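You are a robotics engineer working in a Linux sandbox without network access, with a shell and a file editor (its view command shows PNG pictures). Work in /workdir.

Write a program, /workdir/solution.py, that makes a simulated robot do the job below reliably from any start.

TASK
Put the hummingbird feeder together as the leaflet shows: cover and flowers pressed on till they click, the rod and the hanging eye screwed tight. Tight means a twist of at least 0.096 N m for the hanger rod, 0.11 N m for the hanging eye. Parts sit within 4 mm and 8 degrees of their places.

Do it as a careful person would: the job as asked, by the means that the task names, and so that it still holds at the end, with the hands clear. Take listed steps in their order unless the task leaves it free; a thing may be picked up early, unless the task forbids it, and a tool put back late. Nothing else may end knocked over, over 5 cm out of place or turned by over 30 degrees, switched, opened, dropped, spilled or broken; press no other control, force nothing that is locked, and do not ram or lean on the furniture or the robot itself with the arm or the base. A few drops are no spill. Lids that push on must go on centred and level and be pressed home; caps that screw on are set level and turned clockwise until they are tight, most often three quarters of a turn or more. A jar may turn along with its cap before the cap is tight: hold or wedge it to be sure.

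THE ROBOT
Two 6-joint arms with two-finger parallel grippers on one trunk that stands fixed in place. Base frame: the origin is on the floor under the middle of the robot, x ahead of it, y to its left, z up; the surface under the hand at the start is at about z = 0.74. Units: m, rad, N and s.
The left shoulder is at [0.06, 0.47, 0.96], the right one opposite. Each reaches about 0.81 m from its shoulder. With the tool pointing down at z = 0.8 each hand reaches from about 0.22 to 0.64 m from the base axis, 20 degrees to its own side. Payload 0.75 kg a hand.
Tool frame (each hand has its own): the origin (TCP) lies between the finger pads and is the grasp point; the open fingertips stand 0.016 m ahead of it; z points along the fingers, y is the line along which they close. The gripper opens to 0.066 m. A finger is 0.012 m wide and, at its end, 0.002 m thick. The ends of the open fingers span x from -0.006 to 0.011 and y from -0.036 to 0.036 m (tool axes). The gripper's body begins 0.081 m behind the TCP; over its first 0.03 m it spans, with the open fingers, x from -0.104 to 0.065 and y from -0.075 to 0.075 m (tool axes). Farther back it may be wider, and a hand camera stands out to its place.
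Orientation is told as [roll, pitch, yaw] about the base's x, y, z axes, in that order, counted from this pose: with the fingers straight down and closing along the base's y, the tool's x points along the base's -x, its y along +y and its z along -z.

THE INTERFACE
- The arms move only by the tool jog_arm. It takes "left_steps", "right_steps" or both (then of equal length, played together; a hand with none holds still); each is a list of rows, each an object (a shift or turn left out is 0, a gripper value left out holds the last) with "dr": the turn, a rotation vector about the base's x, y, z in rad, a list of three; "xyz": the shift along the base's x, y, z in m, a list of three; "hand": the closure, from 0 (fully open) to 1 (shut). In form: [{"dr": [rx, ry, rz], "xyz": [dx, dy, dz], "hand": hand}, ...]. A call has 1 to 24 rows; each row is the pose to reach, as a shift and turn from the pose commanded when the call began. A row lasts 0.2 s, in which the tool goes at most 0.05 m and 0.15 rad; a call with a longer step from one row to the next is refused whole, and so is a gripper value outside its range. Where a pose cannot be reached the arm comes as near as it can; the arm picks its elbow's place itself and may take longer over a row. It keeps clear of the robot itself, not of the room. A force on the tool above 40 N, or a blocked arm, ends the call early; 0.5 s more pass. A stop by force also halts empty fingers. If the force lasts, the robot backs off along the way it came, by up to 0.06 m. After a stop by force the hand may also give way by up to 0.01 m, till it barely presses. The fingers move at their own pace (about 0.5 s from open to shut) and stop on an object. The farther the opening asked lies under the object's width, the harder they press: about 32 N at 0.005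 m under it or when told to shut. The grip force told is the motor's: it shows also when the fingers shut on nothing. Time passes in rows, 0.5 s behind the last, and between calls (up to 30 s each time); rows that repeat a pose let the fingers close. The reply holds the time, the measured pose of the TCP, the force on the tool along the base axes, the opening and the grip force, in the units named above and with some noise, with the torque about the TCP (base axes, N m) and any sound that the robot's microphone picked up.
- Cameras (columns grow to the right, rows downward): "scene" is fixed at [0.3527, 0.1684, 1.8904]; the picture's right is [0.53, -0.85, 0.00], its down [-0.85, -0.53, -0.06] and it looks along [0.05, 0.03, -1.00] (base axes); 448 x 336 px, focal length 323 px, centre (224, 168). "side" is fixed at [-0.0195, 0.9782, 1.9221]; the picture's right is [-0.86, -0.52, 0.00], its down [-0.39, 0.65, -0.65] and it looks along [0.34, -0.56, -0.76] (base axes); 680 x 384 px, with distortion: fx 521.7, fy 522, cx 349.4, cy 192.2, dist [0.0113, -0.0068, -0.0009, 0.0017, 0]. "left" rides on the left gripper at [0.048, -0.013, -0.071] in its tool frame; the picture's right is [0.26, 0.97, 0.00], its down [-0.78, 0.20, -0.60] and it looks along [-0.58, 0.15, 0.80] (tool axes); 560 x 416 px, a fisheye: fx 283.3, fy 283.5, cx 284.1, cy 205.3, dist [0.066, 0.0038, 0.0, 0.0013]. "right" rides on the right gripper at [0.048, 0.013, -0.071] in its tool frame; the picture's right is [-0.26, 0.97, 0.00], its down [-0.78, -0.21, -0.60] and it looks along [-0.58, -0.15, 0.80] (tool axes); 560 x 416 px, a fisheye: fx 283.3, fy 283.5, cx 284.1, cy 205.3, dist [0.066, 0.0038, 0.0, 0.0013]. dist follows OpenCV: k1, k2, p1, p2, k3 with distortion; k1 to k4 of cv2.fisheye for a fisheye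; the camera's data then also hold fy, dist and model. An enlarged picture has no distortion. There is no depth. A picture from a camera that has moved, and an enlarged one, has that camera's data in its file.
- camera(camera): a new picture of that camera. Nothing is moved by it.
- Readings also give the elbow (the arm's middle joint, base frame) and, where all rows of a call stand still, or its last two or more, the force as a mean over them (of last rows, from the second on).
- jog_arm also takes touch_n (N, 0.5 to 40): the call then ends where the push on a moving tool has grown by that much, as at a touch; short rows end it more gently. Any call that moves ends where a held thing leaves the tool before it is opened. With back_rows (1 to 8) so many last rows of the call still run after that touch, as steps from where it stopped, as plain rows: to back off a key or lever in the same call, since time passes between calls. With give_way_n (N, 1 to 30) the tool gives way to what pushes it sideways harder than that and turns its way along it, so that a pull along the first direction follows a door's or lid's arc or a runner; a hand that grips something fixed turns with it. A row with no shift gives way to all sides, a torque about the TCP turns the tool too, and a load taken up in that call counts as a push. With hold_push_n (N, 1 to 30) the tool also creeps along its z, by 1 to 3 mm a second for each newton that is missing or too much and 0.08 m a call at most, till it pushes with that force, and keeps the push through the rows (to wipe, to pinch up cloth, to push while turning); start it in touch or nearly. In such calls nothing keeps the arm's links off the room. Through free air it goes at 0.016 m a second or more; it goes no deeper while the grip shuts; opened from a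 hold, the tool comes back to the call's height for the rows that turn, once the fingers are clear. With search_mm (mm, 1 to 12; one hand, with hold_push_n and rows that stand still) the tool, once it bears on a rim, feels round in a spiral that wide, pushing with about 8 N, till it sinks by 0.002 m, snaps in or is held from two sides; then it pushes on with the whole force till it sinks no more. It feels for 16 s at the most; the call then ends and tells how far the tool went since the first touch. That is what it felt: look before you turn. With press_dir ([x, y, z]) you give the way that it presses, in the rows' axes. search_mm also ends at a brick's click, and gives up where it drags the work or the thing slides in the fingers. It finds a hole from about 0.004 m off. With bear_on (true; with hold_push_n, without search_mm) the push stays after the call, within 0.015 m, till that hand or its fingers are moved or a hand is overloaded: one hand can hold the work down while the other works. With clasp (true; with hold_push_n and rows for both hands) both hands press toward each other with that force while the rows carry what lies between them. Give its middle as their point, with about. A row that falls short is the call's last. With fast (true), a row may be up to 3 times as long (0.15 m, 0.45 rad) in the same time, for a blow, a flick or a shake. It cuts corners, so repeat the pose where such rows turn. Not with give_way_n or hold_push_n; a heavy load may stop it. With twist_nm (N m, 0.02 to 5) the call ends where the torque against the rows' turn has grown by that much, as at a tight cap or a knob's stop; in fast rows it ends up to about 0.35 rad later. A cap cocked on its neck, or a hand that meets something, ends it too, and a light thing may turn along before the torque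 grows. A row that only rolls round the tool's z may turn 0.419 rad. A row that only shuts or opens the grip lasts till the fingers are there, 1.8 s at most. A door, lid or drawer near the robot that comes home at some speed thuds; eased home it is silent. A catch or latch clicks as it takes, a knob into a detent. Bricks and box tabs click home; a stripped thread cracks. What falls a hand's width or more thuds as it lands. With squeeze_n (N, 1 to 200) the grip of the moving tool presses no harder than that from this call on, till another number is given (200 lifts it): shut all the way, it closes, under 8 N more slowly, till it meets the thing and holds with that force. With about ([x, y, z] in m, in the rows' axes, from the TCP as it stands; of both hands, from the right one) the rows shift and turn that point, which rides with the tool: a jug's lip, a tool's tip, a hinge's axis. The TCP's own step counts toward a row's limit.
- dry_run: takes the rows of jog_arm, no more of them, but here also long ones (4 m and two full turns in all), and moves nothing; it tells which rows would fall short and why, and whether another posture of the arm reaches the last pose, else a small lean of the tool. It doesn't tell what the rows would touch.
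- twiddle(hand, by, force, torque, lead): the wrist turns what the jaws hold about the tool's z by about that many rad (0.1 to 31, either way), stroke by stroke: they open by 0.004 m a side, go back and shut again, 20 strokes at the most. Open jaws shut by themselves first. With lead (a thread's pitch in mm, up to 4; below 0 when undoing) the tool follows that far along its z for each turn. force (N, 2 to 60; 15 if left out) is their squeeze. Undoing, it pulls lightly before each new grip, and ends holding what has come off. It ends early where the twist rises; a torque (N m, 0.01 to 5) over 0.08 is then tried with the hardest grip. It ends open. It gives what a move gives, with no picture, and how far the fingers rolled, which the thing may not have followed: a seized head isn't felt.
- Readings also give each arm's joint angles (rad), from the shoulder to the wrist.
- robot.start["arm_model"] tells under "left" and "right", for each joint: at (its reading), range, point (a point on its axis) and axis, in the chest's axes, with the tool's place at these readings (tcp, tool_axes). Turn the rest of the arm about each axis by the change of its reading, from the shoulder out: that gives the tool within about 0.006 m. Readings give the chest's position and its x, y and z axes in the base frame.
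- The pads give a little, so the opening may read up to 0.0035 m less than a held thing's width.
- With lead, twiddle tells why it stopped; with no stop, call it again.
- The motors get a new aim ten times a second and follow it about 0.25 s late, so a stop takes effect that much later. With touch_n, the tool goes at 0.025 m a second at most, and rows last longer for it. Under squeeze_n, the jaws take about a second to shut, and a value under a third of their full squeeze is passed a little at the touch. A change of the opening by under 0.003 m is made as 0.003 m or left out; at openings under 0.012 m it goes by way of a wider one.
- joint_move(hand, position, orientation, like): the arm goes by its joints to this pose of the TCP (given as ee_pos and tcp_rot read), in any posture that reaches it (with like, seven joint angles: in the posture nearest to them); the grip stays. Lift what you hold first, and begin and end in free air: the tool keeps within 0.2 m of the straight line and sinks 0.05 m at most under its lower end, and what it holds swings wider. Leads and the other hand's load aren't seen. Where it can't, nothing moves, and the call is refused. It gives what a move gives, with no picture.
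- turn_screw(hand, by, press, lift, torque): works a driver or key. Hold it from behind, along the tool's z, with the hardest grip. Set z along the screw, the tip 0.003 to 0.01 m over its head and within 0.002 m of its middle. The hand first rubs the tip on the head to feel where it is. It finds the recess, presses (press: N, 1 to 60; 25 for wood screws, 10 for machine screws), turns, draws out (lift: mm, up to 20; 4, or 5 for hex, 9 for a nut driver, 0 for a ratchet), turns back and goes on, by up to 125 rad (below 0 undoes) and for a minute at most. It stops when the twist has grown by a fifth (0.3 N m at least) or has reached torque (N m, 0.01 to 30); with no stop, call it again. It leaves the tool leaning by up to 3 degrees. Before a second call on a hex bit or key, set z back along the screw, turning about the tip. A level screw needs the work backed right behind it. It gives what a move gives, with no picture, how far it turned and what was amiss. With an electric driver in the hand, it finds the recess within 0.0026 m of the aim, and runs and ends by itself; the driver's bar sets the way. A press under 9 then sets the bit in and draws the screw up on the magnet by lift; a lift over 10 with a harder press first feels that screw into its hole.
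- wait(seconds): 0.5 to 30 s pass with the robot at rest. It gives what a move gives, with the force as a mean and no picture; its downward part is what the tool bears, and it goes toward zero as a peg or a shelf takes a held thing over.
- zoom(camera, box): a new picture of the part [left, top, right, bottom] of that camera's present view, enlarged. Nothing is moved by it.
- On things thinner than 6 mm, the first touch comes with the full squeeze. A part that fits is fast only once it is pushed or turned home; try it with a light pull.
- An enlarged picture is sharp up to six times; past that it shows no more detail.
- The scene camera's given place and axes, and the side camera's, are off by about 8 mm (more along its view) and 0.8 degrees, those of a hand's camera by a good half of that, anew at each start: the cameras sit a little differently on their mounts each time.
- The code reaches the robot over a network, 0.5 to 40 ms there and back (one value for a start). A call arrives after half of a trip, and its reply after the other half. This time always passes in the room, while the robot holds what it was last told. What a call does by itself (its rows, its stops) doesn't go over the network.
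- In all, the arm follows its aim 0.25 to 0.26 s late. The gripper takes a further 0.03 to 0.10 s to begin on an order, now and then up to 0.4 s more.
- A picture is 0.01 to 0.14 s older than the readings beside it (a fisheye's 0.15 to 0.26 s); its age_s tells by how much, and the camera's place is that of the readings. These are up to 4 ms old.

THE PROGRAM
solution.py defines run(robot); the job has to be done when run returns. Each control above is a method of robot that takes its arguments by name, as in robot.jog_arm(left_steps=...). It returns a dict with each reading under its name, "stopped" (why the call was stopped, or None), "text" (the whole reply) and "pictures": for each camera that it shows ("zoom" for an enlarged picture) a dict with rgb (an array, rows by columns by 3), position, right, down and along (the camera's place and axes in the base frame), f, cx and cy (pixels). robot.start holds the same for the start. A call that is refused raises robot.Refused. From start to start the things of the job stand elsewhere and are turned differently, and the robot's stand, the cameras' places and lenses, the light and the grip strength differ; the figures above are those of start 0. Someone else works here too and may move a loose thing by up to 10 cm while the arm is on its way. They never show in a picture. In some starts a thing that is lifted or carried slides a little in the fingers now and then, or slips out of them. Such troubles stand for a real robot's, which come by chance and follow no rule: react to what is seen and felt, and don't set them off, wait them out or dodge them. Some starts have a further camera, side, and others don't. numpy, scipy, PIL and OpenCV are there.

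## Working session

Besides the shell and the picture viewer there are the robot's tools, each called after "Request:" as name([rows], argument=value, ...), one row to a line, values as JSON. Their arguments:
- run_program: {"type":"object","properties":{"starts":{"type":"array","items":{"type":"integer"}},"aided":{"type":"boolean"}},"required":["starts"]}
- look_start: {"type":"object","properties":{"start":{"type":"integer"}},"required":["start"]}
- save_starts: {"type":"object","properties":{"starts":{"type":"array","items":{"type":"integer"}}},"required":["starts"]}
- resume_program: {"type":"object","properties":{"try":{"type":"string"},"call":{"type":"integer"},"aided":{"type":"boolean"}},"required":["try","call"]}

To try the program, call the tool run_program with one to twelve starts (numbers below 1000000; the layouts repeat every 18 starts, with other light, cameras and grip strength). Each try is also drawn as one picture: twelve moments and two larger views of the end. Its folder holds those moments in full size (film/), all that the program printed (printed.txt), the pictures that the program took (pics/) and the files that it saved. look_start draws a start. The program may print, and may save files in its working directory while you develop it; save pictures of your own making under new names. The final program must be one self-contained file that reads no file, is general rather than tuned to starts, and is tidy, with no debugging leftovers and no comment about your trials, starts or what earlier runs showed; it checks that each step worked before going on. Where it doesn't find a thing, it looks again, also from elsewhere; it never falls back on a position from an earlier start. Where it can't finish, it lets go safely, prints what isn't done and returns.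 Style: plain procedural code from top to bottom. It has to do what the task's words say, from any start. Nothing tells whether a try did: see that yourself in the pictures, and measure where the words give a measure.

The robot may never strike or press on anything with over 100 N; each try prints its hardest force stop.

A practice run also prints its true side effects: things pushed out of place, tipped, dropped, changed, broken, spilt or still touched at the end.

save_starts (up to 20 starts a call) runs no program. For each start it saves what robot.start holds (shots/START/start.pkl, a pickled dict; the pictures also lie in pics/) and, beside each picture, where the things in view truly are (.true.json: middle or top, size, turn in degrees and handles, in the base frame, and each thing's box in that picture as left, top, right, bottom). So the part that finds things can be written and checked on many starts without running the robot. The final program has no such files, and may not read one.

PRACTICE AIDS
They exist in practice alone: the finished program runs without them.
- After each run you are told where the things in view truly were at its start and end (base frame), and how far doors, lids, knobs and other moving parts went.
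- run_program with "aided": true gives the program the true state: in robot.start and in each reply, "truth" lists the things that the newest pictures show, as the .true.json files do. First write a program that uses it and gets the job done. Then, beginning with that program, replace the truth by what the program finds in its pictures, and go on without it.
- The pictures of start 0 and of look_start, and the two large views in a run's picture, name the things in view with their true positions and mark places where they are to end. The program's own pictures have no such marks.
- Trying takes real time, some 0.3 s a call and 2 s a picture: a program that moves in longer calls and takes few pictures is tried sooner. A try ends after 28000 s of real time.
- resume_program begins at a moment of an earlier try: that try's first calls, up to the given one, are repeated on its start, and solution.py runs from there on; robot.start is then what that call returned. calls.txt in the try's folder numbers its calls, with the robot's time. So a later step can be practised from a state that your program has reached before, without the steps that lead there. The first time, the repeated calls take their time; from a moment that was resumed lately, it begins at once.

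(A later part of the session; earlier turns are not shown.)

```bash
cd /workdir && cat src/10_base.py src/20_arm.py src/22_paths.py
```

```text
"""Put the hummingbird feeder together: ring, cover, flowers, rod, moat, hanging eye."""
from types import SimpleNamespace

import cv2
import numpy as np
from scipy.spatial.transform import Rotation

SIDES = ('left', 'right')
TABLE = 0.74
TRAY = 0.744
UP = np.array([0.0, 0.0, 1.0])
MM = 0.001

world = SimpleNamespace()


class Trouble(Exception):
    """A step did not work; it may be tried again."""


# ---------------------------------------------------------------- geometry

def unit(v):
    return v / np.maximum(np.linalg.norm(v, axis=-1, keepdims=True), 1e-12)


def turn(vector):
    return cv2.Rodrigues(np.array(vector, float))[0]


def turn_vector(R):
    return Rotation.from_matrix(R).as_rotvec()


def frame(R=None, p=(0, 0, 0)):
    T = np.eye(4)
    T[:3, 3] = p
    if R is not None:
        T[:3, :3] = R
    return T


def inverse(T):
    return frame(T[:3, :3].T, -T[:3, :3].T @ T[:3, 3])


def apply(T, points):
    return np.asarray(points) @ T[:3, :3].T + T[:3, 3]


def shifted(T, shift):
    return frame(T[:3, :3], T[:3, 3] + shift)


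def twist(x):
    """The pose given by a rotation vector and a shift."""
    return frame(turn(x[:3]), x[3:])


def twist_jacobian(pose_of, x):
    """How pose_of(x) turns about the origin and shifts with each element of x."""
    back = inverse(pose_of(x))
    columns = []
    for step in np.eye(len(x)) * 1e-6:
        D = pose_of(x + step) @ back
        columns.append([D[2, 1], D[0, 2], D[1, 0], *D[:3, 3]])
    return np.array(columns).T / 1e-6


def heading(angle):
    return np.array([np.cos(angle), np.sin(angle), 0.0])


def angle_between(a, b):
    return np.arccos(np.clip(unit(a) @ unit(b), -1, 1))


def gap(a, b):
    """The level distance between two points."""
    return np.hypot(a[0] - b[0], a[1] - b[1])


def tool_axes(yaw, lean=0.0):
    """Fingers down with the camera behind them as seen along yaw; the tips lean on along yaw."""
    return turn(UP * yaw) @ turn([0, -lean, 0]) @ np.diag([-1.0, 1.0, -1.0])


# ---------------------------------------------------------------- the arms

JOINT_LOW = np.array([-2.9, -1.6, 0.25, -2.4, 0.3, -2.95])
JOINT_HIGH = np.array([2.9, 1.15, 2.9, 2.4, 2.1, 2.95])
FLANGE = np.array([[0.0, 0.0, 1.0], [0.0, 1.0, 0.0], [-1.0, 0.0, 0.0]])
BACK_OFF = np.array([0.02, 0.08, 0.045, 0.03, 0.04, 0.0])
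BACK_OFF_SHARES = (0.5, 1.0, 1.0, 0.6, 0.3, 0.15, 0.0, 0.0)
OPEN = 0.066


def call(control, **arguments):
    reply = getattr(world.robot, control)(**arguments)
    if 'left_ee_pos' in reply:
        world.reading = reply
    return reply


def describe_arm(start, side):
    """Link lengths from the robot's own model; errors holds joint zeros, stand and camera mount."""
    model = start['arm_model'][side]
    shoulder, elbow, wrist = np.array(model['point'])[[1, 3, 5]]
    upper = elbow - shoulder
    bend = np.arctan2(upper @ np.cross(model['axis'][1], UP), upper[2]) - model['at'][1]
    return SimpleNamespace(
        shoulder=shoulder + start['chest position'], upper=np.linalg.norm(upper), bend=bend,
        fore=np.linalg.norm(wrist - elbow), hand=np.linalg.norm(model['tcp'] - wrist),
        mount=inverse(read_pose(side)) @ told_pose(start['pictures'][side]), errors=np.zeros(18), parked=False)


def forward(side, q):
    arm = world.arms[side]
    swing = turn(UP * q[0])
    elbow = arm.shoulder + swing @ turn([0, q[1] + arm.bend, 0]) @ UP * arm.upper
    fore = swing @ turn([0, q[1] + q[2] - np.pi / 2, 0])
    R = fore @ turn([q[3], 0, 0]) @ turn([0, q[4], 0]) @ turn([q[5], 0, 0]) @ FLANGE
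    return frame(R, elbow + fore[:, 0] * arm.fore + R[:, 2] * arm.hand)


def backward(side, T):
    """The joint angles, elbow up, for a pose of the tool; a pose too far gives the stretched arm."""
    arm = world.arms[side]
    w = T[:3, 3] - T[:3, 2] * arm.hand - arm.shoulder
    out, far = np.hypot(w[0], w[1]), np.linalg.norm(w)
    cosine = (arm.upper ** 2 + far ** 2 - arm.fore ** 2) / (2 * arm.upper * far)
    upper = np.arctan2(out, w[2]) - np.arccos(np.clip(cosine, -1, 1))
    pitch = np.arctan2(arm.upper * np.cos(upper) - w[2], out - arm.upper * np.sin(upper))
    swing, lift = np.arctan2(w[1], w[0]), upper - arm.bend
    M = (turn(UP * swing) @ turn([0, pitch, 0])).T @ T[:3, :3] @ FLANGE.T
    return np.array([swing, lift, pitch - lift + np.pi / 2, np.arctan2(M[1, 0], -M[2, 0]),
                     np.arccos(np.clip(M[0, 0], -1, 1)), np.arctan2(M[0, 1], M[0, 2])])


def stand(side, errors):
    shoulder = frame(None, world.arms[side].shoulder)
    return shoulder @ twist(errors[6:12]) @ inverse(shoulder)


def true_tool(side, q, errors=None):
    errors = world.arms[side].errors if errors is None else errors
    return stand(side, errors) @ forward(side, q + errors[:6])


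def true_camera(side, q, errors=None):
    errors = world.arms[side].errors if errors is None else errors
    return true_tool(side, q, errors) @ world.arms[side].mount @ twist(errors[12:])


def joints_for(side, T):
    """The joint readings at which the tool truly has the pose T."""
    errors = world.arms[side].errors
    return backward(side, inverse(stand(side, errors)) @ T) - errors[:6]


def within_limits(q):
    return bool(np.all(q > JOINT_LOW) and np.all(q < JOINT_HIGH))


def read_pose(side):
    R = Rotation.from_euler('xyz', world.reading[side + '_tcp_rot']).as_matrix()
    return frame(R @ tool_axes(0.0), world.reading[side + '_ee_pos'])


def joints(side):
    return backward(side, read_pose(side))


def tool(side):
    return true_tool(side, joints(side))


def opening(side):
    return world.reading[side + '_finger_gap']


def rows_between(start, poses):
    return [dict(xyz=(T[:3, 3] - start[:3, 3]).tolist(), dr=turn_vector(T[:3, :3] @ start[:3, :3].T).tolist())
            for T in poses]


def follow(side, path, **options):
    """Run through a list of joint readings; gives the reason if the robot stopped early."""
    world.arms[side].parked = False
    poses = [read_pose(side)] + [forward(side, q) for q in path]
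    for first in range(0, len(path), 24):
        rows = rows_between(poses[first], poses[first + 1:first + 25])
        stopped = call('jog_arm', **{side + '_steps': rows}, **options)['stopped']
        if stopped:
            return stopped
    return None


def check_free(side, stopped):
    if stopped:
        raise Trouble(f'the {side} arm was stopped: {stopped}')


def eased(side, joints_at, stride):
    """Points of the path joints_at(0..1) that start and end gently and fit into rows."""
    fine = [forward(side, joints_at(share)) for share in np.linspace(0, 1, 13)]
    need = max(max(np.linalg.norm(b[:3, 3] - a[:3, 3]) / stride,
                   np.linalg.norm(turn_vector(b[:3, :3] @ a[:3, :3].T)) / 0.13) for a, b in zip(fine, fine[1:]))
    count = int(need * 12) + 3
    speed = np.minimum(1.0, np.minimum(np.arange(1, count + 1), np.arange(count, 0, -1)) / 3.0)
    speed = np.r_[speed[:1], speed] if count > 4 else speed
    return [joints_at(share) for share in np.cumsum(speed) / speed.sum()]


def swing_to(side, goal, stride=0.04):
    """Go to the joint readings goal, each joint turning evenly."""
    start = joints(side)
    check_free(side, follow(side, eased(side, lambda share: start + share * (goal - start), stride) + [goal]))


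def line_to(side, goal, stride=0.02, **options):
    """Go straight to the true pose goal; gives the reason if the robot stopped early."""
    start = tool(side)
    spin, shift = turn_vector(goal[:3, :3] @ start[:3, :3].T), goal[:3, 3] - start[:3, 3]

    def joints_at(share):
        return joints_for(side, frame(turn(spin * share) @ start[:3, :3], start[:3, 3] + shift * share))
    return follow(side, eased(side, joints_at, stride), **options)


def settle(side, goal, tolerance, tries=5):
    """Come to rest at goal from above, so that each joint's friction is taken up for going down."""
    q = joints_for(side, goal)
    way = np.sign(joints_for(side, shifted(goal, -0.01 * UP)) - q)
    way[[0, 1, 3]] = -1, 1, way[3] if abs(q[3]) > 0.15 else -1
    for _ in range(tries):
        check_free(side, follow(side, [q - way * BACK_OFF * share for share in BACK_OFF_SHARES]))
        miss = tool(side)[:3, 3] - goal[:3, 3]
        if np.linalg.norm(miss * (1, 1, 0.3)) < tolerance:
            return


def set_opening(side, width, squeeze=200):
    closure = float(np.clip(1 - width / OPEN, 0, 1))
    call('jog_arm', **{side + '_steps': [dict(hand=closure)]}, squeeze_n=squeeze)



# ---------------------------------------------------------------- keeping clear of things

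BLOCKS = np.array([[[-0.030, -0.077, -0.115], [0.030, 0.077, -0.072]],
                   [[0.030, -0.028, -0.105], [0.070, 0.028, -0.062]],
                   [[-0.108, -0.030, -0.140], [-0.030, 0.030, -0.085]],
                   [[-0.050, -0.050, -0.240], [0.050, 0.050, -0.115]]])


def corners(low, high):
    return np.array([[x, y, z] for x in (low[0], high[0]) for y in (low[1], high[1]) for z in (low[2], high[2])])


def hand_corners(width):
    half = width / 2
    return np.vstack([corners((-0.006, -half - 0.003, 0.016), (0.006, half + 0.003, 0.016)),
                      corners((-0.030, -half - 0.028, -0.050), (0.030, half + 0.028, -0.050)),
                      *[corners(*block) for block in BLOCKS]])


def hand_distance(points, width):
    """About how far the nearest of the points, in the tool's axes, is from the hand."""
    x, y, z = np.abs(points[:, 0]), np.abs(points[:, 1]) - width / 2, points[:, 2]
    back = np.clip(0.016 - z, 0, 0.066)
    fingers = np.max([z - 0.016, -0.075 - z, x - 0.006 - 0.36 * back, -y, y - 0.003 - 0.38 * back], axis=0)
    blocks = np.maximum(BLOCKS[:, None, 0] - points, points - BLOCKS[:, None, 1]).max(axis=2)
    return min(fingers.min(), blocks.min())


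def obstacles(*spared):
    """Points on everything that stands on the table, but for the spared parts."""
    clouds = [apply(part.pose, KINDS[part.kind].cloud) for part in world.parts
              if not any(part is other for other in spared)]
    return np.vstack(clouds + [world.fixed])


def clearance(T, width, cloud):
    """The room that the hand at pose T has from the table and the cloud."""
    near = cloud[np.linalg.norm(cloud - apply(T, (0, 0, -0.06)), axis=1) < 0.2]
    room = apply(T, hand_corners(width))[:, 2].min() - TRAY
    return min(room, hand_distance(apply(inverse(T), near), width)) if len(near) else room


def load_clearance(kind, T, cloud):
    """The room that a carried part at pose T has from the table and the cloud."""
    shape = KINDS[kind]
    points = apply(inverse(T), cloud)
    outside = np.max([np.hypot(points[:, 0], points[:, 1]) - shape.radius, -points[:, 2],
                      points[:, 2] - shape.height], axis=0)
    return min(outside.min(initial=1.0), apply(T, shape.cloud)[:, 2].min() - TRAY)


def raised(side, T, level):
    """T lifted to level, and drawn toward the shoulder where the arm would fall short."""
    arm = world.arms[side]
    T = shifted(T, max(0.0, level - T[2, 3]) * UP)
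    wrist = T[:3, 3] - T[:3, 2] * arm.hand - arm.shoulder
    room = np.sqrt((arm.upper + arm.fore - 0.008) ** 2 - wrist[2] ** 2) / np.hypot(wrist[0], wrist[1])
    return shifted(T, wrist * (1, 1, 0) * min(0.0, room - 1))


def travel(side, goal, load=None, margin=0.016):
    """Go to the true pose goal: up as little as clears everything, across, and down."""
    start, cloud, width = tool(side), obstacles(load), opening(side)

    def room(q):
        T = true_tool(side, q)
        carried = load_clearance(load.kind, T @ load.in_hand, cloud) if load else 1.0
        return min(clearance(T, width, cloud), carried)

    for level in np.arange(min(start[2, 3], goal[2, 3]), 1.12, 0.015):
        high = [raised(side, T, level) for T in (start, goal)]
        first, last = [joints_for(side, T) for T in high]
        if all(room(first + share * (last - first)) > margin for share in np.linspace(0, 1, 17)):
            break
    if high[0][2, 3] > start[2, 3] + 0.004:
        check_free(side, line_to(side, high[0], 0.025))
    swing_to(side, last, 0.025 if load else 0.04)
    if high[1][2, 3] > goal[2, 3] + 0.004:
        check_free(side, line_to(side, goal, 0.025))


def withdraw(side):
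    """Take an empty hand up and out of the way of the other arm and of the scene camera."""
    arm = world.arms[side]
    if not arm.parked:
        outward = 0.9 if side == 'left' else -0.9
        if tool(side)[2, 3] < 0.9:
            line_to(side, raised(side, tool(side), 0.92), 0.03)
        travel(side, frame(tool_axes(outward), arm.shoulder + 0.28 * heading(outward) + 0.1 * UP), margin=0.04)
        arm.parked = True
```

```bash
cd /workdir && cat src/25_shapes.py src/30_pictures.py src/35_fit.py
```

```text
# ---------------------------------------------------------------- the parts' shapes (mm)

def around(radius, height, angles):
    return np.c_[radius * np.cos(angles), radius * np.sin(angles), np.full(len(angles), height)]


def lathe(profile, pose=None, spacing=1.5):
    """Rows of a point and the normals on its two sides, wherever a turned body can show an outline.

    The profile is a list of (radius, height) with the solid on its left."""
    profile = np.array(profile, float)
    along = np.diff(profile, axis=0)
    normals = unit(np.c_[along[:, 1], -along[:, 0]])
    rows = []
    for k, (radius, height) in enumerate(profile[:-1]):
        count = int(np.clip(2 * np.pi * radius / spacing, 24, 200))
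        angles = np.arange(count) * 2 * np.pi / count
        if k and along[k - 1, 0] * along[k, 1] > along[k - 1, 1] * along[k, 0]:
            rows.append(np.c_[around(radius, height, angles), around(*normals[k - 1], angles),
                              around(*normals[k], angles)])
        steps = int(np.linalg.norm(along[k]) / spacing + 0.5) if normals[k, 0] > 0.01 else 0
        for share in (np.arange(steps) + 0.5) / max(steps, 1):
            rows.append(np.c_[around(*(profile[k] + share * along[k]), angles),
                              around(*normals[k], angles - np.pi / count),
                              around(*normals[k], angles + np.pi / count)])
    rows = np.vstack(rows).reshape(-1, 3, 3)
    if pose is not None:
        rows = rows @ pose[:3, :3].T
        rows[:, 0] += pose[:3, 3]
    rows[:, 0] *= MM
    return rows


def hoop(radius, wire, height=0.0):
    angles = np.arange(18) * np.pi / 8
    return np.c_[radius + wire * np.cos(angles), height + wire * np.sin(angles)]


def disc(radius, low, high):
    return [(0, low), (radius, low), (radius, high), (0, high)]


def fifths(radius):
    return [frame(turn(UP * angle), radius * heading(angle)) for angle in np.arange(5) * 2 * np.pi / 5]


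def make_kind(colour, radius, height, pieces, solid=(), sheen=0.0):
    """solid holds the slices that hide outlines; a face seen at a cosine under sheen is too pale to measure."""
    rows = np.vstack(pieces)
    cells = np.unique(np.round(rows[:, 0] / (3 * MM)), axis=0, return_index=True)[1]
    return SimpleNamespace(colour=colour, radius=radius * MM, height=height * MM, rows=rows, cloud=rows[cells, 0],
                           discs=np.reshape(solid, (-1, 4)) * MM, sheen=sheen)


def slices(profile, middle=(0, 0)):
    """Level discs (x, y, z, radius) through a solid turned body."""
    profile = np.array(profile, float)
    points = np.vstack([np.linspace(a, b, int(abs(b[1] - a[1]) / 1.5) + 2) for a, b in zip(profile, profile[1:])])
    return [(*middle[:2], height, radius) for radius, height in np.unique(points, axis=0)]


def make_kinds():
    lying = frame(turn([0, np.pi / 2, 0]))
    bowl = [(61.4, 10.8), (65.9, 10.8), (65.9, 12.6), (61.4, 12.6), (61.4, 34), (0, 34)]
    stem = [(0, 0), (7.3, 0), (8, 0.8), (8, 7.5), (10.6, 7.5), (10.8, 16.5)]
    petal = disc(7.4, 20, 21)
    rod = [(0, 0), (2, 0), (3.8, 4), (3.8, 31), (9, 31), (9, 55), (3.8, 55), (3.8, 97.1), (8.8, 97.1), (8.8, 103.6),
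           (2.75, 103.6), (2.75, 132), (1.7, 135.3), (0, 135.3)]
    moat = [(0, 0), (23.9, 0), (24.8, 0.7), (25, 20.2), (23.9, 20.9), (0, 20.9)]
    return dict(
        bowl=make_kind('clear', 66, 34, [lathe(bowl)], slices(bowl)),
        ring=make_kind('red', 95, 14, [
            lathe([(64, 0.4), (66.4, 0.4), (66.4, 13.3), (62.9, 13.3), (62.9, 0.4), (64, 0.4)]),
            lathe(hoop(92, 2.85, 7.3), None, 3),
            *[lathe([(2.4, 70), (2.4, 86)], shifted(pose @ lying, 7.3 * UP)) for pose in fifths(0)]]),
        cover=make_kind('red', 66, 27, [
            lathe([(63, 0), (65.9, 0), (65.9, 7.7), (62.9, 11), (16, 11), (16, 25.3), (14.5, 26.8), (0, 26.8)]),
            *[lathe([(12, 11), (8.4, 11), (8.4, 9.3), (12, 9.3)], pose) for pose in fifths(44)]], sheen=0.15),
        flower=make_kind('gold', 14, 21, [lathe(stem, None, 0.8), *[lathe(petal, pose, 0.8) for pose in fifths(6.6)]],
                         sum([slices(petal, pose[:3, 3]) for pose in fifths(6.6)], slices(stem)), 0.3),
        rod=make_kind('gold', 9, 135, [lathe(rod)], slices(rod)),
        moat=make_kind('red', 25, 24, [lathe(moat), lathe(disc(7, 20, 24))], slices(moat), 0.15),
        eye=make_kind('gold', 15, 42, [lathe(disc(8.8, 0, 16), None, 0.8),
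                                       lathe(hoop(12.3, 2.5), shifted(lying, 27.3 * UP))], slices(disc(8.8, 0, 16))))


KINDS = make_kinds()


def outline(kind, eye, most):
    """Points of the outline seen from eye, and their outward normals, in the part's axes."""
    rows, discs = KINDS[kind].rows, KINDS[kind].discs
    facing = np.einsum('nkj,nj->nk', rows[:, 1:], unit(eye - rows[:, 0]))
    found = np.flatnonzero((facing.min(axis=1) < 0) & (facing.max(axis=1) > KINDS[kind].sheen))
    points = rows[found, 0]
    normals = unit(np.einsum('nkj,nk->nj', rows[found, 1:], np.abs(facing[found, ::-1])))
    rays = points + 0.15 * MM * normals - eye
    crossing = eye[:2] + rays[:, None, :2] * ((discs[:, 2] - eye[2]) / rays[:, 2:])[:, :, None]
    free = np.flatnonzero(np.all(np.linalg.norm(crossing - discs[:, :2], axis=2) > discs[:, 3], axis=1))
    free = free[np.linspace(0, len(free) - 1, min(most, len(free))).astype(int)]
    return points[free], normals[free]


def middle(part):
    return apply(part.pose, (0, 0, KINDS[part.kind].height / 2))


# ---------------------------------------------------------------- pictures

def told_pose(picture):
    axes = np.array([picture['right'], picture['down'], picture['along']]).T
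    return frame(Rotation.from_matrix(axes).as_matrix(), picture['position'])


def pixels(view, X):
    """Where points given in the camera's axes lie in the picture."""
    if view.get('model') == 'fisheye':
        off = np.hypot(X[..., 0], X[..., 1])
        angle = np.arctan2(off, X[..., 2])
        scale = angle * np.polyval([*view['dist'][::-1], 1], angle ** 2) / np.maximum(off, 1e-12)
    else:
        scale = 1 / np.maximum(X[..., 2], 1e-6)
    focal = np.array([view['f'], view.get('fy', view['f'])])
    return X[..., :2] * scale[..., None] * focal + (view['cx'] - 0.5, view['cy'] - 0.5)


def project(view, points):
    return pixels(view, apply(inverse(view['pose']), points))


def sample(image, places):
    places = places.astype(np.float32)
    return cv2.remap(image, places[..., 0], places[..., 1], cv2.INTER_LINEAR)


def camera_pose(view, errors=None):
    if view['camera'] == 'scene':
        return told_pose(view) @ twist(world.scene_errors if errors is None else errors)
    return true_camera(view['camera'], view['joints'], errors)


def as_view(camera, picture):
    view = dict(picture, camera=camera)
    if camera in SIDES:
        view['joints'] = backward(camera, told_pose(view) @ inverse(world.arms[camera].mount))
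    view['pose'] = camera_pose(view)
    return view


def wide_view(camera):
    return as_view(camera, call('camera', camera=camera)['pictures'][camera])


def close_view(camera, points):
    """An enlarged picture that holds the given points, as far as the camera sees them."""
    lens = world.lenses[camera]
    pose = camera_pose(dict(lens, camera=camera, joints=joints(camera) if camera in SIDES else None))
    places = project(dict(lens, pose=pose), points)
    size = np.array(lens['rgb'].shape[1::-1])
    low, high = np.clip(places.min(0), 0, size), np.clip(places.max(0), 0, size)
    half = np.clip((high - low).max() / 2, 45, size.min() / 2)
    middle = np.clip((low + high) / 2, half, size - half)
    box = np.r_[middle - half, middle + half].astype(int).tolist()
    return as_view(camera, call('zoom', camera=camera, box=box)['pictures']['zoom'])


def white_of(rgb):
    """The colour that this camera gives to the cream trays."""
    colours = rgb[::3, ::3].reshape(-1, 3).astype(np.float32)
    return np.median(colours[colours[:, 2] >= np.percentile(colours[:, 2], 90)], axis=0)


def ramp(values, zero, one):
    return np.clip((values - zero) / (one - zero), 0, 1)


def colour_share(colours, colour):
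    """From 0 to 1: how much white-balanced colours look like the given material."""
    red, green, blue = np.moveaxis(colours + 0.03, -1, 0)
    if colour == 'red':
        return ramp(green / red, 0.62, 0.46) * ramp(red, 0.14, 0.22) * ramp(blue / green, 0.62, 0.8)
    if colour == 'gold':
        return ramp(blue / green, 0.62, 0.48) * ramp(green / red, 0.45, 0.55) * ramp(red, 0.16, 0.26)
    if colour == 'clear':
        return ramp(blue / red, 0.72, 0.8) * ramp(red, 0.3, 0.4)
    return ramp(blue / red, 0.85, 0.92) * ramp(red, 0.5, 0.6)


def balanced(view):
    if 'balanced' not in view:
        view['balanced'] = cv2.GaussianBlur(view['rgb'] / world.white[view['camera']], (0, 0), 0.6)
    return view['balanced']


def top_view(views, low, high, height):
    """The pictures laid onto a level plane, one pixel to a millimetre; rows run along x."""
    grid = np.stack(np.meshgrid(*[np.arange(low[k], high[k], MM) for k in (0, 1)], [height], indexing='ij'), -1)
    image = np.zeros(grid.shape[:2] + (3,), np.float32)
    best = np.zeros(grid.shape[:2])
    for view in views:
        places = project(view, grid[:, :, 0])
        inside = np.minimum(places, np.array(view['rgb'].shape[1::-1]) - 1 - places).min(axis=2)
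        image[inside > best] = sample(balanced(view), places)[inside > best]
        best = np.maximum(best, inside)
    return image


# ---------------------------------------------------------------- fitting outlines

CONTRAST = dict(red=(1, -1, 0), gold=(0, 1, -1), clear=(-1, 0, 1))
DARK = 0.24
GAMMA = 2.2


def find_edges(view, colour, places, ways, reach):
    """Search across an outline for the edge of a material: its offset in pixels, and whether it was found."""
    offsets = np.arange(-reach - 3, reach + 3.1, 0.5)
    colours = sample(balanced(view), places[:, None] + ways[:, None] * offsets[:, None])
    share = colour_share(colours, colour)
    tint = np.log(colours + 0.06) @ np.float32(CONTRAST[colour])
    count = len(offsets) - 12

    def mean(values, first, last):
        return sum(values[:, k:k + count] for k in range(first, last)) / (last - first)

    if reach > 3:
        score = mean(share, 1, 6) - mean(share, 7, 12)
        good = score > 0.45
        score = score - 0.25 * np.abs(offsets[6:-6]) / reach
    else:
        step = mean(tint, 2, 6) - mean(tint, 7, 11)
        peak = np.pad((step[:, 1:-1] >= step[:, :-2]) & (step[:, 1:-1] >= step[:, 2:]), ((0, 0), (1, 1)))
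        good = peak & (step > (0.05 if colour == 'clear' else 0.12)) & (mean(share, 9, 13) < 0.4)
        score = good * (1 + np.minimum(step, 0.4) - 0.1 * np.abs(offsets[6:-6]))
    rows, best = np.arange(len(places)), score.argmax(axis=1)
    across = colours[rows[:, None], best[:, None] + np.arange(13)] ** GAMMA
    inner, outer = across[:, 1:3].mean(axis=1), across[:, 10:12].mean(axis=1)
    change = inner - outer - 0.6 * (inner - outer).mean(axis=1, keepdims=True)
    cover = ((across[:, 2:11] - outer[:, None]) * change[:, None]).sum(axis=2)
    cover /= np.maximum(((inner - outer) * change).sum(axis=1, keepdims=True), 1e-5)
    found = good[rows, best] & (outer.max(axis=1) > DARK ** GAMMA)
    return offsets[best + 6] + 0.5 * (np.clip(cover, 0, 1).sum(axis=1) - 4.5), found


def match(view, kind, pose, reach, camera=None):
    """Lay a part's outline on a picture: how far its edges lie off, and how a twist of the part would move them."""
    seen = inverse(view['pose'] if camera is None else camera) @ pose
    shape = KINDS[kind]
    size = view['f'] * max(shape.radius, shape.height / 3) / np.linalg.norm(seen[:3, 3])
    points, normals = outline(kind, inverse(seen)[:3, 3], int(np.clip(5 * size, 40, 700)))
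    X = apply(seen, points)
    places = pixels(view, X)
    ways = (pixels(view, X + 1e-5 * normals @ seen[:3, :3].T) - places) / 1e-5
    keep = (X[:, 2] > 0.02) & np.all((places > 5) & (places < np.array(view['rgb'].shape[1::-1]) - 6), axis=1)
    if not keep.any():
        return SimpleNamespace(off=np.zeros(0), effect=np.zeros((0, 6)), total=len(keep), absent=0)
    places, scale, ways = places[keep], np.linalg.norm(ways[keep], axis=1), unit(ways[keep])
    off, found = find_edges(view, shape.colour, places, ways, reach)
    inside = sample(balanced(view), (places - 2 * ways)[:, None])[:, 0]
    absent = ~found & (colour_share(inside, shape.colour) < 0.2) & (inside.max(axis=1) > 1.5 * DARK)
    points, normals = apply(pose, points[keep]), normals[keep] @ pose[:3, :3].T
    effect = np.c_[np.cross(points, normals), normals] * scale[:, None]
    return SimpleNamespace(off=off[found], effect=effect[found], total=len(keep), absent=absent.sum(),places=places,found=found,local=apply(inverse(pose),points)[found],normal=(normals@pose[:3,:3])[found],scale=scale[found])


def weights(off, reach):
    return 1 / (1 + (off / (0.25 * reach)) ** 2) / (0.5 * reach) ** 2


def fit(views, kind, pose, spread, reaches):
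    """Move a part from pose, as far as spread allows about its own axes, until its outline fits the pictures.

    Gives the pose and a score: the share of the outline that is seen, less the share that is plainly not there."""
    x, prior = np.zeros(6), np.diag(np.asarray(spread, float) ** -2)
    for reach in reaches:
        matches = [match(view, kind, pose @ twist(x), reach) for view in views]
        off = np.concatenate([m.off for m in matches])
        effect = np.vstack([m.effect for m in matches]) @ twist_jacobian(lambda y: pose @ twist(y), x)
        weight, step = weights(0.3 * off, reach), np.zeros(6)
        for _ in range(5):
            step = np.linalg.solve(effect.T * weight @ effect + prior, effect.T * weight @ off - prior @ x)
            weight = weights(off - effect @ step, reach)
        x = x + step
    confirmed = np.sum(np.abs(off - effect @ step) < 1.0)
    return pose @ twist(x), (confirmed - sum(m.absent for m in matches)) / sum(m.total for m in matches)
```

```bash
cd /workdir && cat src/40_find.py src/50_calib.py
```

```text
# ---------------------------------------------------------------- finding the parts from above

AREA_LOW, AREA_HIGH = np.array([0.22, -0.45]), np.array([0.82, 0.76])
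COUNTS = dict(ring=1, cover=1, bowl=1, moat=1, rod=1, flower=5, eye=1)
BANDS = dict(ring=(89, 93, 97, 103), cover=(0, 62, 70, 76), bowl=(0, 58, 68, 76), moat=(0, 22, 30, 35),
             flower=(0, 12, 18, 22), eye=(0, 8, 20, 24))
TRAY_HALF = np.array([0.165, 0.14])
RIM = 0.014


def scene_views():
    square = 0.17 * corners((-1, -1, 0), (1, 1, 0))
    return [close_view('scene', square + (x, y, TRAY)) for x in (0.39, 0.65) for y in (-0.3, 0.0, 0.3, 0.6)]


def map_point(cell, height):
    return np.array([*(AREA_LOW + np.asarray(cell) * MM), height])


def map_cells(points):
    return np.round((np.asarray(points)[..., :2] - AREA_LOW) / MM).astype(int)


def grown(mask, cells):
    return cv2.distanceTransform((~mask).astype(np.uint8), cv2.DIST_L2, 5) <= cells


def footprint(points):
    mask = np.zeros(map_cells(AREA_HIGH), np.uint8)
    return cv2.fillConvexPoly(mask, cv2.convexHull(map_cells(points)[:, ::-1].astype(np.int32)), 1) > 0


def tray_distance(tray, points):
    """How far points lie outside a tray's edge; below 0 within it."""
    return (np.abs(apply(inverse(tray), points)[..., :2]) - TRAY_HALF).max(axis=-1)


def find_trays(image):
    white = cv2.resize(colour_share(image, 'white'), None, fx=0.5, fy=0.5, interpolation=cv2.INTER_AREA)
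    grid = np.moveaxis(np.mgrid[-125:126, -125:126, :1], 0, -1)[:, :, 0] * 2 * MM
    yaws, scores = np.radians(np.arange(-20, 21, 2)), []
    for yaw in yaws:
        off = tray_distance(frame(turn(UP * yaw)), grid)
        inner, outer = (off < 0) & (off > -0.015), (off > 0) & (off < 0.015)
        scores.append(cv2.filter2D(white, -1, inner / inner.sum() - outer / outer.sum(), borderType=cv2.BORDER_CONSTANT))
    scores, trays = np.array(scores), []
    while len(trays) < 2 and scores.max() > 0.4:
        k, row, column = np.unravel_index(scores.argmax(), scores.shape)
        trays.append(frame(turn(UP * yaws[k]), map_point((2 * row + 0.5, 2 * column + 0.5), TABLE)))
        scores[:, max(0, row - 130):row + 130, max(0, column - 130):column + 130] = 0
    return trays


def support(point):
    """The height of the table or tray under a point."""
    return TRAY if any(tray_distance(tray, point) < -0.003 for tray in world.trays) else TABLE


def map_table(views):
    """Note how much flat room there is at each cell, and points on the trays' rims and on foreign things."""
    image = top_view(views, AREA_LOW, AREA_HIGH, TRAY + 0.004)
    world.trays = find_trays(image)
    grid = np.moveaxis(np.mgrid[:image.shape[0], :image.shape[1], :1], 0, -1)[:, :, 0] * MM + (*AREA_LOW, TABLE)
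    off = np.min([tray_distance(tray, grid) for tray in world.trays] + [np.ones(image.shape[:2])], axis=0)
    wood = (image[..., 0] > 0.7) & (image[..., 2] < 0.76 * image[..., 0]) & (image[..., 1] > 0.7 * image[..., 0])
    labels = cv2.connectedComponents((~grown(~wood, 3)).astype(np.uint8))[1]
    table = footprint(grid[labels == np.bincount(labels[labels > 0]).argmax()][::7])
    known = wood | (off < 0.012)
    for part in world.parts:
        known |= grown(footprint(apply(part.pose, KINDS[part.kind].cloud)), 16)
    depth = cv2.distanceTransform((table & ~known).astype(np.uint8), cv2.DIST_L2, 5) * MM
    foreign, rim = depth > 0.012, (off < 0) & (off > -0.007)
    world.room = cv2.distanceTransform(np.pad(table & ~grown(foreign, 12) & ~rim, 1).astype(np.uint8),
                                       cv2.DIST_L2, 5)[1:-1, 1:-1] * MM
    world.fixed = np.vstack([(grid + RIM * UP)[::3, ::3][rim[::3, ::3]],
                             (grid + 2.5 * depth[..., None] * UP)[::6, ::6][foreign[::6, ::6]]])


def round_spots(share, kind, count):
    """The cells of the map that look most like a round part of this kind."""
    first, last, out_first, out_last = BANDS[kind]
    radius = np.hypot(*np.mgrid[-out_last:out_last + 1, -out_last:out_last + 1])
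    inner, outer = (radius >= first) & (radius <= last), (radius >= out_first) & (radius <= out_last)
    score = cv2.filter2D(share, -1, inner / inner.sum() - outer / outer.sum())
    spots = []
    while len(spots) < count and score.max() > 0.35:
        spots.append(np.unravel_index(score.argmax(), score.shape))
        cv2.circle(score, (int(spots[-1][1]), int(spots[-1][0])), last + 8, 0, -1)
    return spots


def lying_pose(kind, middle, angle):
    """A part on its side, its top toward angle."""
    R = turn(UP * angle) @ turn([0, np.pi / 2, 0])
    return frame(R, middle - R[:, 2] * KINDS[kind].height / 2)


def rod_guesses(share):
    brass = cv2.blur(share, (3, 3)) > 0.3
    labels = cv2.connectedComponents(grown(brass, 11).astype(np.uint8))[1] * brass
    guesses = []
    for label in np.flatnonzero(np.bincount(labels.ravel()) > 400)[1:]:
        cells = np.argwhere(labels == label)
        way = np.linalg.eigh(np.cov(cells.T))[1][:, 1]
        along = (cells - cells.mean(axis=0)) @ way
        if 100 < np.ptp(along) < 180:
            middle = map_point(cells.mean(axis=0) + way * (along.max() + along.min()) / 2, TRAY + 0.009)
            guesses.append([lying_pose('rod', middle, np.arctan2(way[1], way[0]) + flip) for flip in (0, np.pi)])
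    return guesses


def upright_guesses(share, kind):
    period = dict(ring=0.4, cover=0.4, flower=0.4, eye=1.0).get(kind)
    yaws = np.arange(6) * period * np.pi / 6 if period else [0.0]
    return [[frame(turn(UP * yaw), map_point(spot, support(map_point(spot, 0)))) for yaw in yaws]
            for spot in round_spots(share, kind, COUNTS[kind] + 2)]


def best_view(views, point):
    return max(views, key=lambda view: np.minimum(project(view, point), view['rgb'].shape[1::-1] - project(view, point)).min())


def resting_spread(pose, height=0.0006):
    """How a part that stands or lies on a level top may differ from a guess, about its own axes."""
    level = np.abs(pose[2, :3]) > 0.7
    return np.r_[np.where(level, 0.3, 0.003), np.where(level, height, 0.01)]


def detect(views, wanted):
    """Find so many parts of each kind in the scene camera's pictures."""
    image = top_view(views, AREA_LOW, AREA_HIGH, TRAY + 0.011)
    shares = {colour: colour_share(image, colour) for colour in CONTRAST}
    found = []
    for kind in [kind for kind in COUNTS if kind in wanted]:
        share = shares[KINDS[kind].colour]
        fits = []
        for guesses in rod_guesses(share) if kind == 'rod' else upright_guesses(share, kind):
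            view = best_view(views, guesses[0][:3, 3])
            fits.append(max((fit([view], kind, pose, resting_spread(pose), (8, 5, 3, 2, 2)) for pose in guesses),
                            key=lambda result: result[1]))
        for pose, score in sorted(fits, key=lambda result: -result[1])[:wanted[kind]]:
            if score > 0.15:
                found.append(SimpleNamespace(kind=kind, pose=pose))
                share[footprint(apply(pose, KINDS[kind].cloud))] = 0
    return found


# ---------------------------------------------------------------- learning the arms' and cameras' errors

ARM_SPREAD = np.repeat([0.04, 0.015, 0.01, 0.008, 0.005], [6, 3, 3, 3, 3])
SHOT_SPREAD = np.repeat([0.002, 0.0004], 3)
SCENE_SPREAD = np.repeat([0.015, 0.012], 3)


def looking_pose(side, target, axes, distance):
    """The tool's pose at which its camera has target in the clear part of its picture."""
    camera = target - axes @ unit(np.array([-0.28, 0.0, 1.0])) * distance
    return frame(axes, camera - axes @ world.arms[side].mount[:3, 3])


def survey_poses(side, count):
    """Poses that look at the parts and differ so much that the arm's errors can be told apart."""
    places = lambda *kinds: [part.pose[:3, 3] for part in world.parts if part.kind in kinds]
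    cover, flowers = places('cover')[0], np.mean(places('flower'), axis=0)
    targets = [(cover + flowers) / 2, flowers, cover] + places('ring' if side == 'left' else 'moat')
    cloud, random, choices = obstacles(), np.random.default_rng(0), []
    for _ in range(4000):
        yaw, lean, roll = random.uniform((-np.pi, -0.6, -0.5), (np.pi, 0.8, 0.5))
        T = looking_pose(side, targets[random.integers(len(targets))], tool_axes(yaw, lean) @ turn([roll, 0, 0]),
                         random.uniform(0.19, 0.27))
        q = joints_for(side, T)
        if (len(choices) < 150 and within_limits(q + 0.1) and within_limits(q - 0.2) and abs(q[3]) < 1.3
                and clearance(T, OPEN, cloud) > 0.06):
            camera = inverse(true_camera(side, q))
            effect = twist_jacobian(lambda errors: camera @ true_camera(side, q, errors), np.zeros(18))
            choices.append((T, q, effect * ARM_SPREAD / SHOT_SPREAD[:, None]))
    known, chosen = np.eye(18), []
    for _ in range(count):
        best = max(range(len(choices)), key=lambda k: np.linalg.slogdet(known + choices[k][2].T @ choices[k][2])[1])
        known += choices[best][2].T @ choices[best][2]
        chosen.append(choices.pop(best)[:2])
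    poses, here = [], joints(side)
    while chosen:
        T, here = chosen.pop(int(np.argmin([np.abs(q - here).sum() for _, q in chosen])))
        poses.append(T)
    return poses


def rough_aim(view):
    """The turn of a hand's camera that lays the known parts best over their colours in its picture."""
    turns = np.radians(np.mgrid[-9:9.1:1.5, -9:9.1:1.5, -4:4.1:4].reshape(3, -1).T)
    matrices, score = Rotation.from_rotvec(turns).as_matrix(), -0.5 * np.linalg.norm(turns, axis=1)
    for colour in ('red', 'gold'):
        share = cv2.GaussianBlur(colour_share(balanced(view), colour), (0, 0), 3)
        for part in [part for part in world.parts if KINDS[part.kind].colour == colour]:
            cloud = KINDS[part.kind].cloud
            points = apply(inverse(view['pose']) @ part.pose, cloud[::len(cloud) // 30])
            score = score + np.sqrt(KINDS[part.kind].radius / 0.014) * sample(share, pixels(view, points @ matrices)).mean(axis=1)
    return np.r_[turns[score.argmax()], 0, 0, 0]


def adjust(views, parts, reaches):
    """Fit the errors of the arms and the scene camera, and the parts' places, to all pictures at once."""
    spreads = dict(left=ARM_SPREAD, right=ARM_SPREAD, scene=SCENE_SPREAD)
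    values = dict(left=world.arms['left'].errors, right=world.arms['right'].errors, scene=world.scene_errors)
    origins = [part.pose for part in parts]
    for k, part in enumerate(parts):
        spreads[k], values[k] = resting_spread(part.pose) * (1, 1, 1, 2, 2, 1), np.zeros(6)
        if part.kind == 'flower':
            spreads[k][:2] = 0.05
    for k, view in enumerate(views):
        spreads['shot', k], values['shot', k] = SHOT_SPREAD, view['aim']
    ends = np.cumsum([len(value) for value in values.values()])
    slots = {key: np.arange(end - len(values[key]), end) for key, end in zip(values, ends)}
    x = np.concatenate(list(values.values()))
    for reach in reaches:
        prior = np.concatenate([spreads[key] * (1e-3 if isinstance(key, tuple) and views[key[1]]['camera'] == 'scene' else
                                                max(1, reach - 3) if isinstance(key, tuple) else 1) for key in values]) ** -2
        H, b = np.diag(prior), -prior * x
        effects = [twist_jacobian(lambda y: origin @ twist(y), x[slots[k]]) for k, origin in enumerate(origins)]
        for n, view in enumerate(views):
            own = np.r_[slots[view['camera']], slots['shot', n]]

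            def camera_at(y):
                return camera_pose(view, y[:-6]) @ twist(y[-6:])
            camera, moved = camera_at(x[own]), twist_jacobian(camera_at, x[own])
            view['support'] = 0
            for k, part in enumerate(parts):
                m = match(view, part.kind, origins[k] @ twist(x[slots[k]]), reach, camera)
                if len(m.off) < max(10, m.absent):
                    continue
                weight = weights(m.off * (0.5 if reach > 3 else 1), reach) * 0.5
                J, columns = m.effect @ np.c_[-moved, effects[k]], np.r_[own, slots[k]]
                H[np.ix_(columns, columns)] += J.T * weight @ J
                b[columns] += J.T * weight @ m.off
                view['support'] += np.sum(np.abs(m.off) < 0.7)
        x = x + np.linalg.solve(H, b)
    world.scene_errors = x[slots['scene']]
    for side in SIDES:
        world.arms[side].errors = x[slots[side]]
    for k, part in enumerate(parts):
        part.pose = origins[k] @ twist(x[slots[k]])
    for k, view in enumerate(views):
        view['aim'], view['pose'] = x[slots['shot', k]], camera_pose(view)


def look_over_table(wanted):
    """Park the arms and find the wanted parts with the scene camera."""
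    for side in SIDES:
        withdraw(side)
    views = scene_views()
    if 'scene' not in world.white:
        world.white['scene'] = white_of(np.vstack([view['rgb'] for view in views]))
        world.trays = find_trays(top_view(views, AREA_LOW, AREA_HIGH, TRAY + 0.004))
    return views, detect(views, wanted)


def learn_errors():
    """Look at the parts from many poses and work out where the hands and cameras truly are."""
    views, world.parts = look_over_table(COUNTS)
    for _ in range(3):
        map_table(views)
        marks = [part for part in world.parts if part.kind != 'bowl']
        for view in views:
            view['aim'] = np.zeros(6)
        for side in SIDES:
            shots = []
            for T in survey_poses(side, 12):
                travel(side, T, margin=0.04)
                shots.append(wide_view(side))
            withdraw(side)
            world.white[side] = white_of(np.vstack([view['rgb'] for view in shots]))
            for batch in (shots[:2], shots[2:5], shots[5:]):
                for view in batch:
                    view['pose'] = camera_pose(view)
                    view['aim'] = rough_aim(view)
                views += batch
                adjust(views, marks, (12, 9, 6, 4, 3))
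        adjust(views, marks, (3, 2, 2, 2))
        world.trays = find_trays(top_view(views[:8], AREA_LOW, AREA_HIGH, TRAY + 0.004))
        note('survey', [v['support'] for v in views[8:]], np.degrees(np.std([v['aim'][:3] for v in views[8:]],0)))
        views, world.parts = look_over_table(COUNTS)
        if all(any(part.kind == mark.kind and gap(middle(part), middle(mark)) < 0.005 for part in world.parts)
               for mark in marks):
            break
    map_table(views)
```

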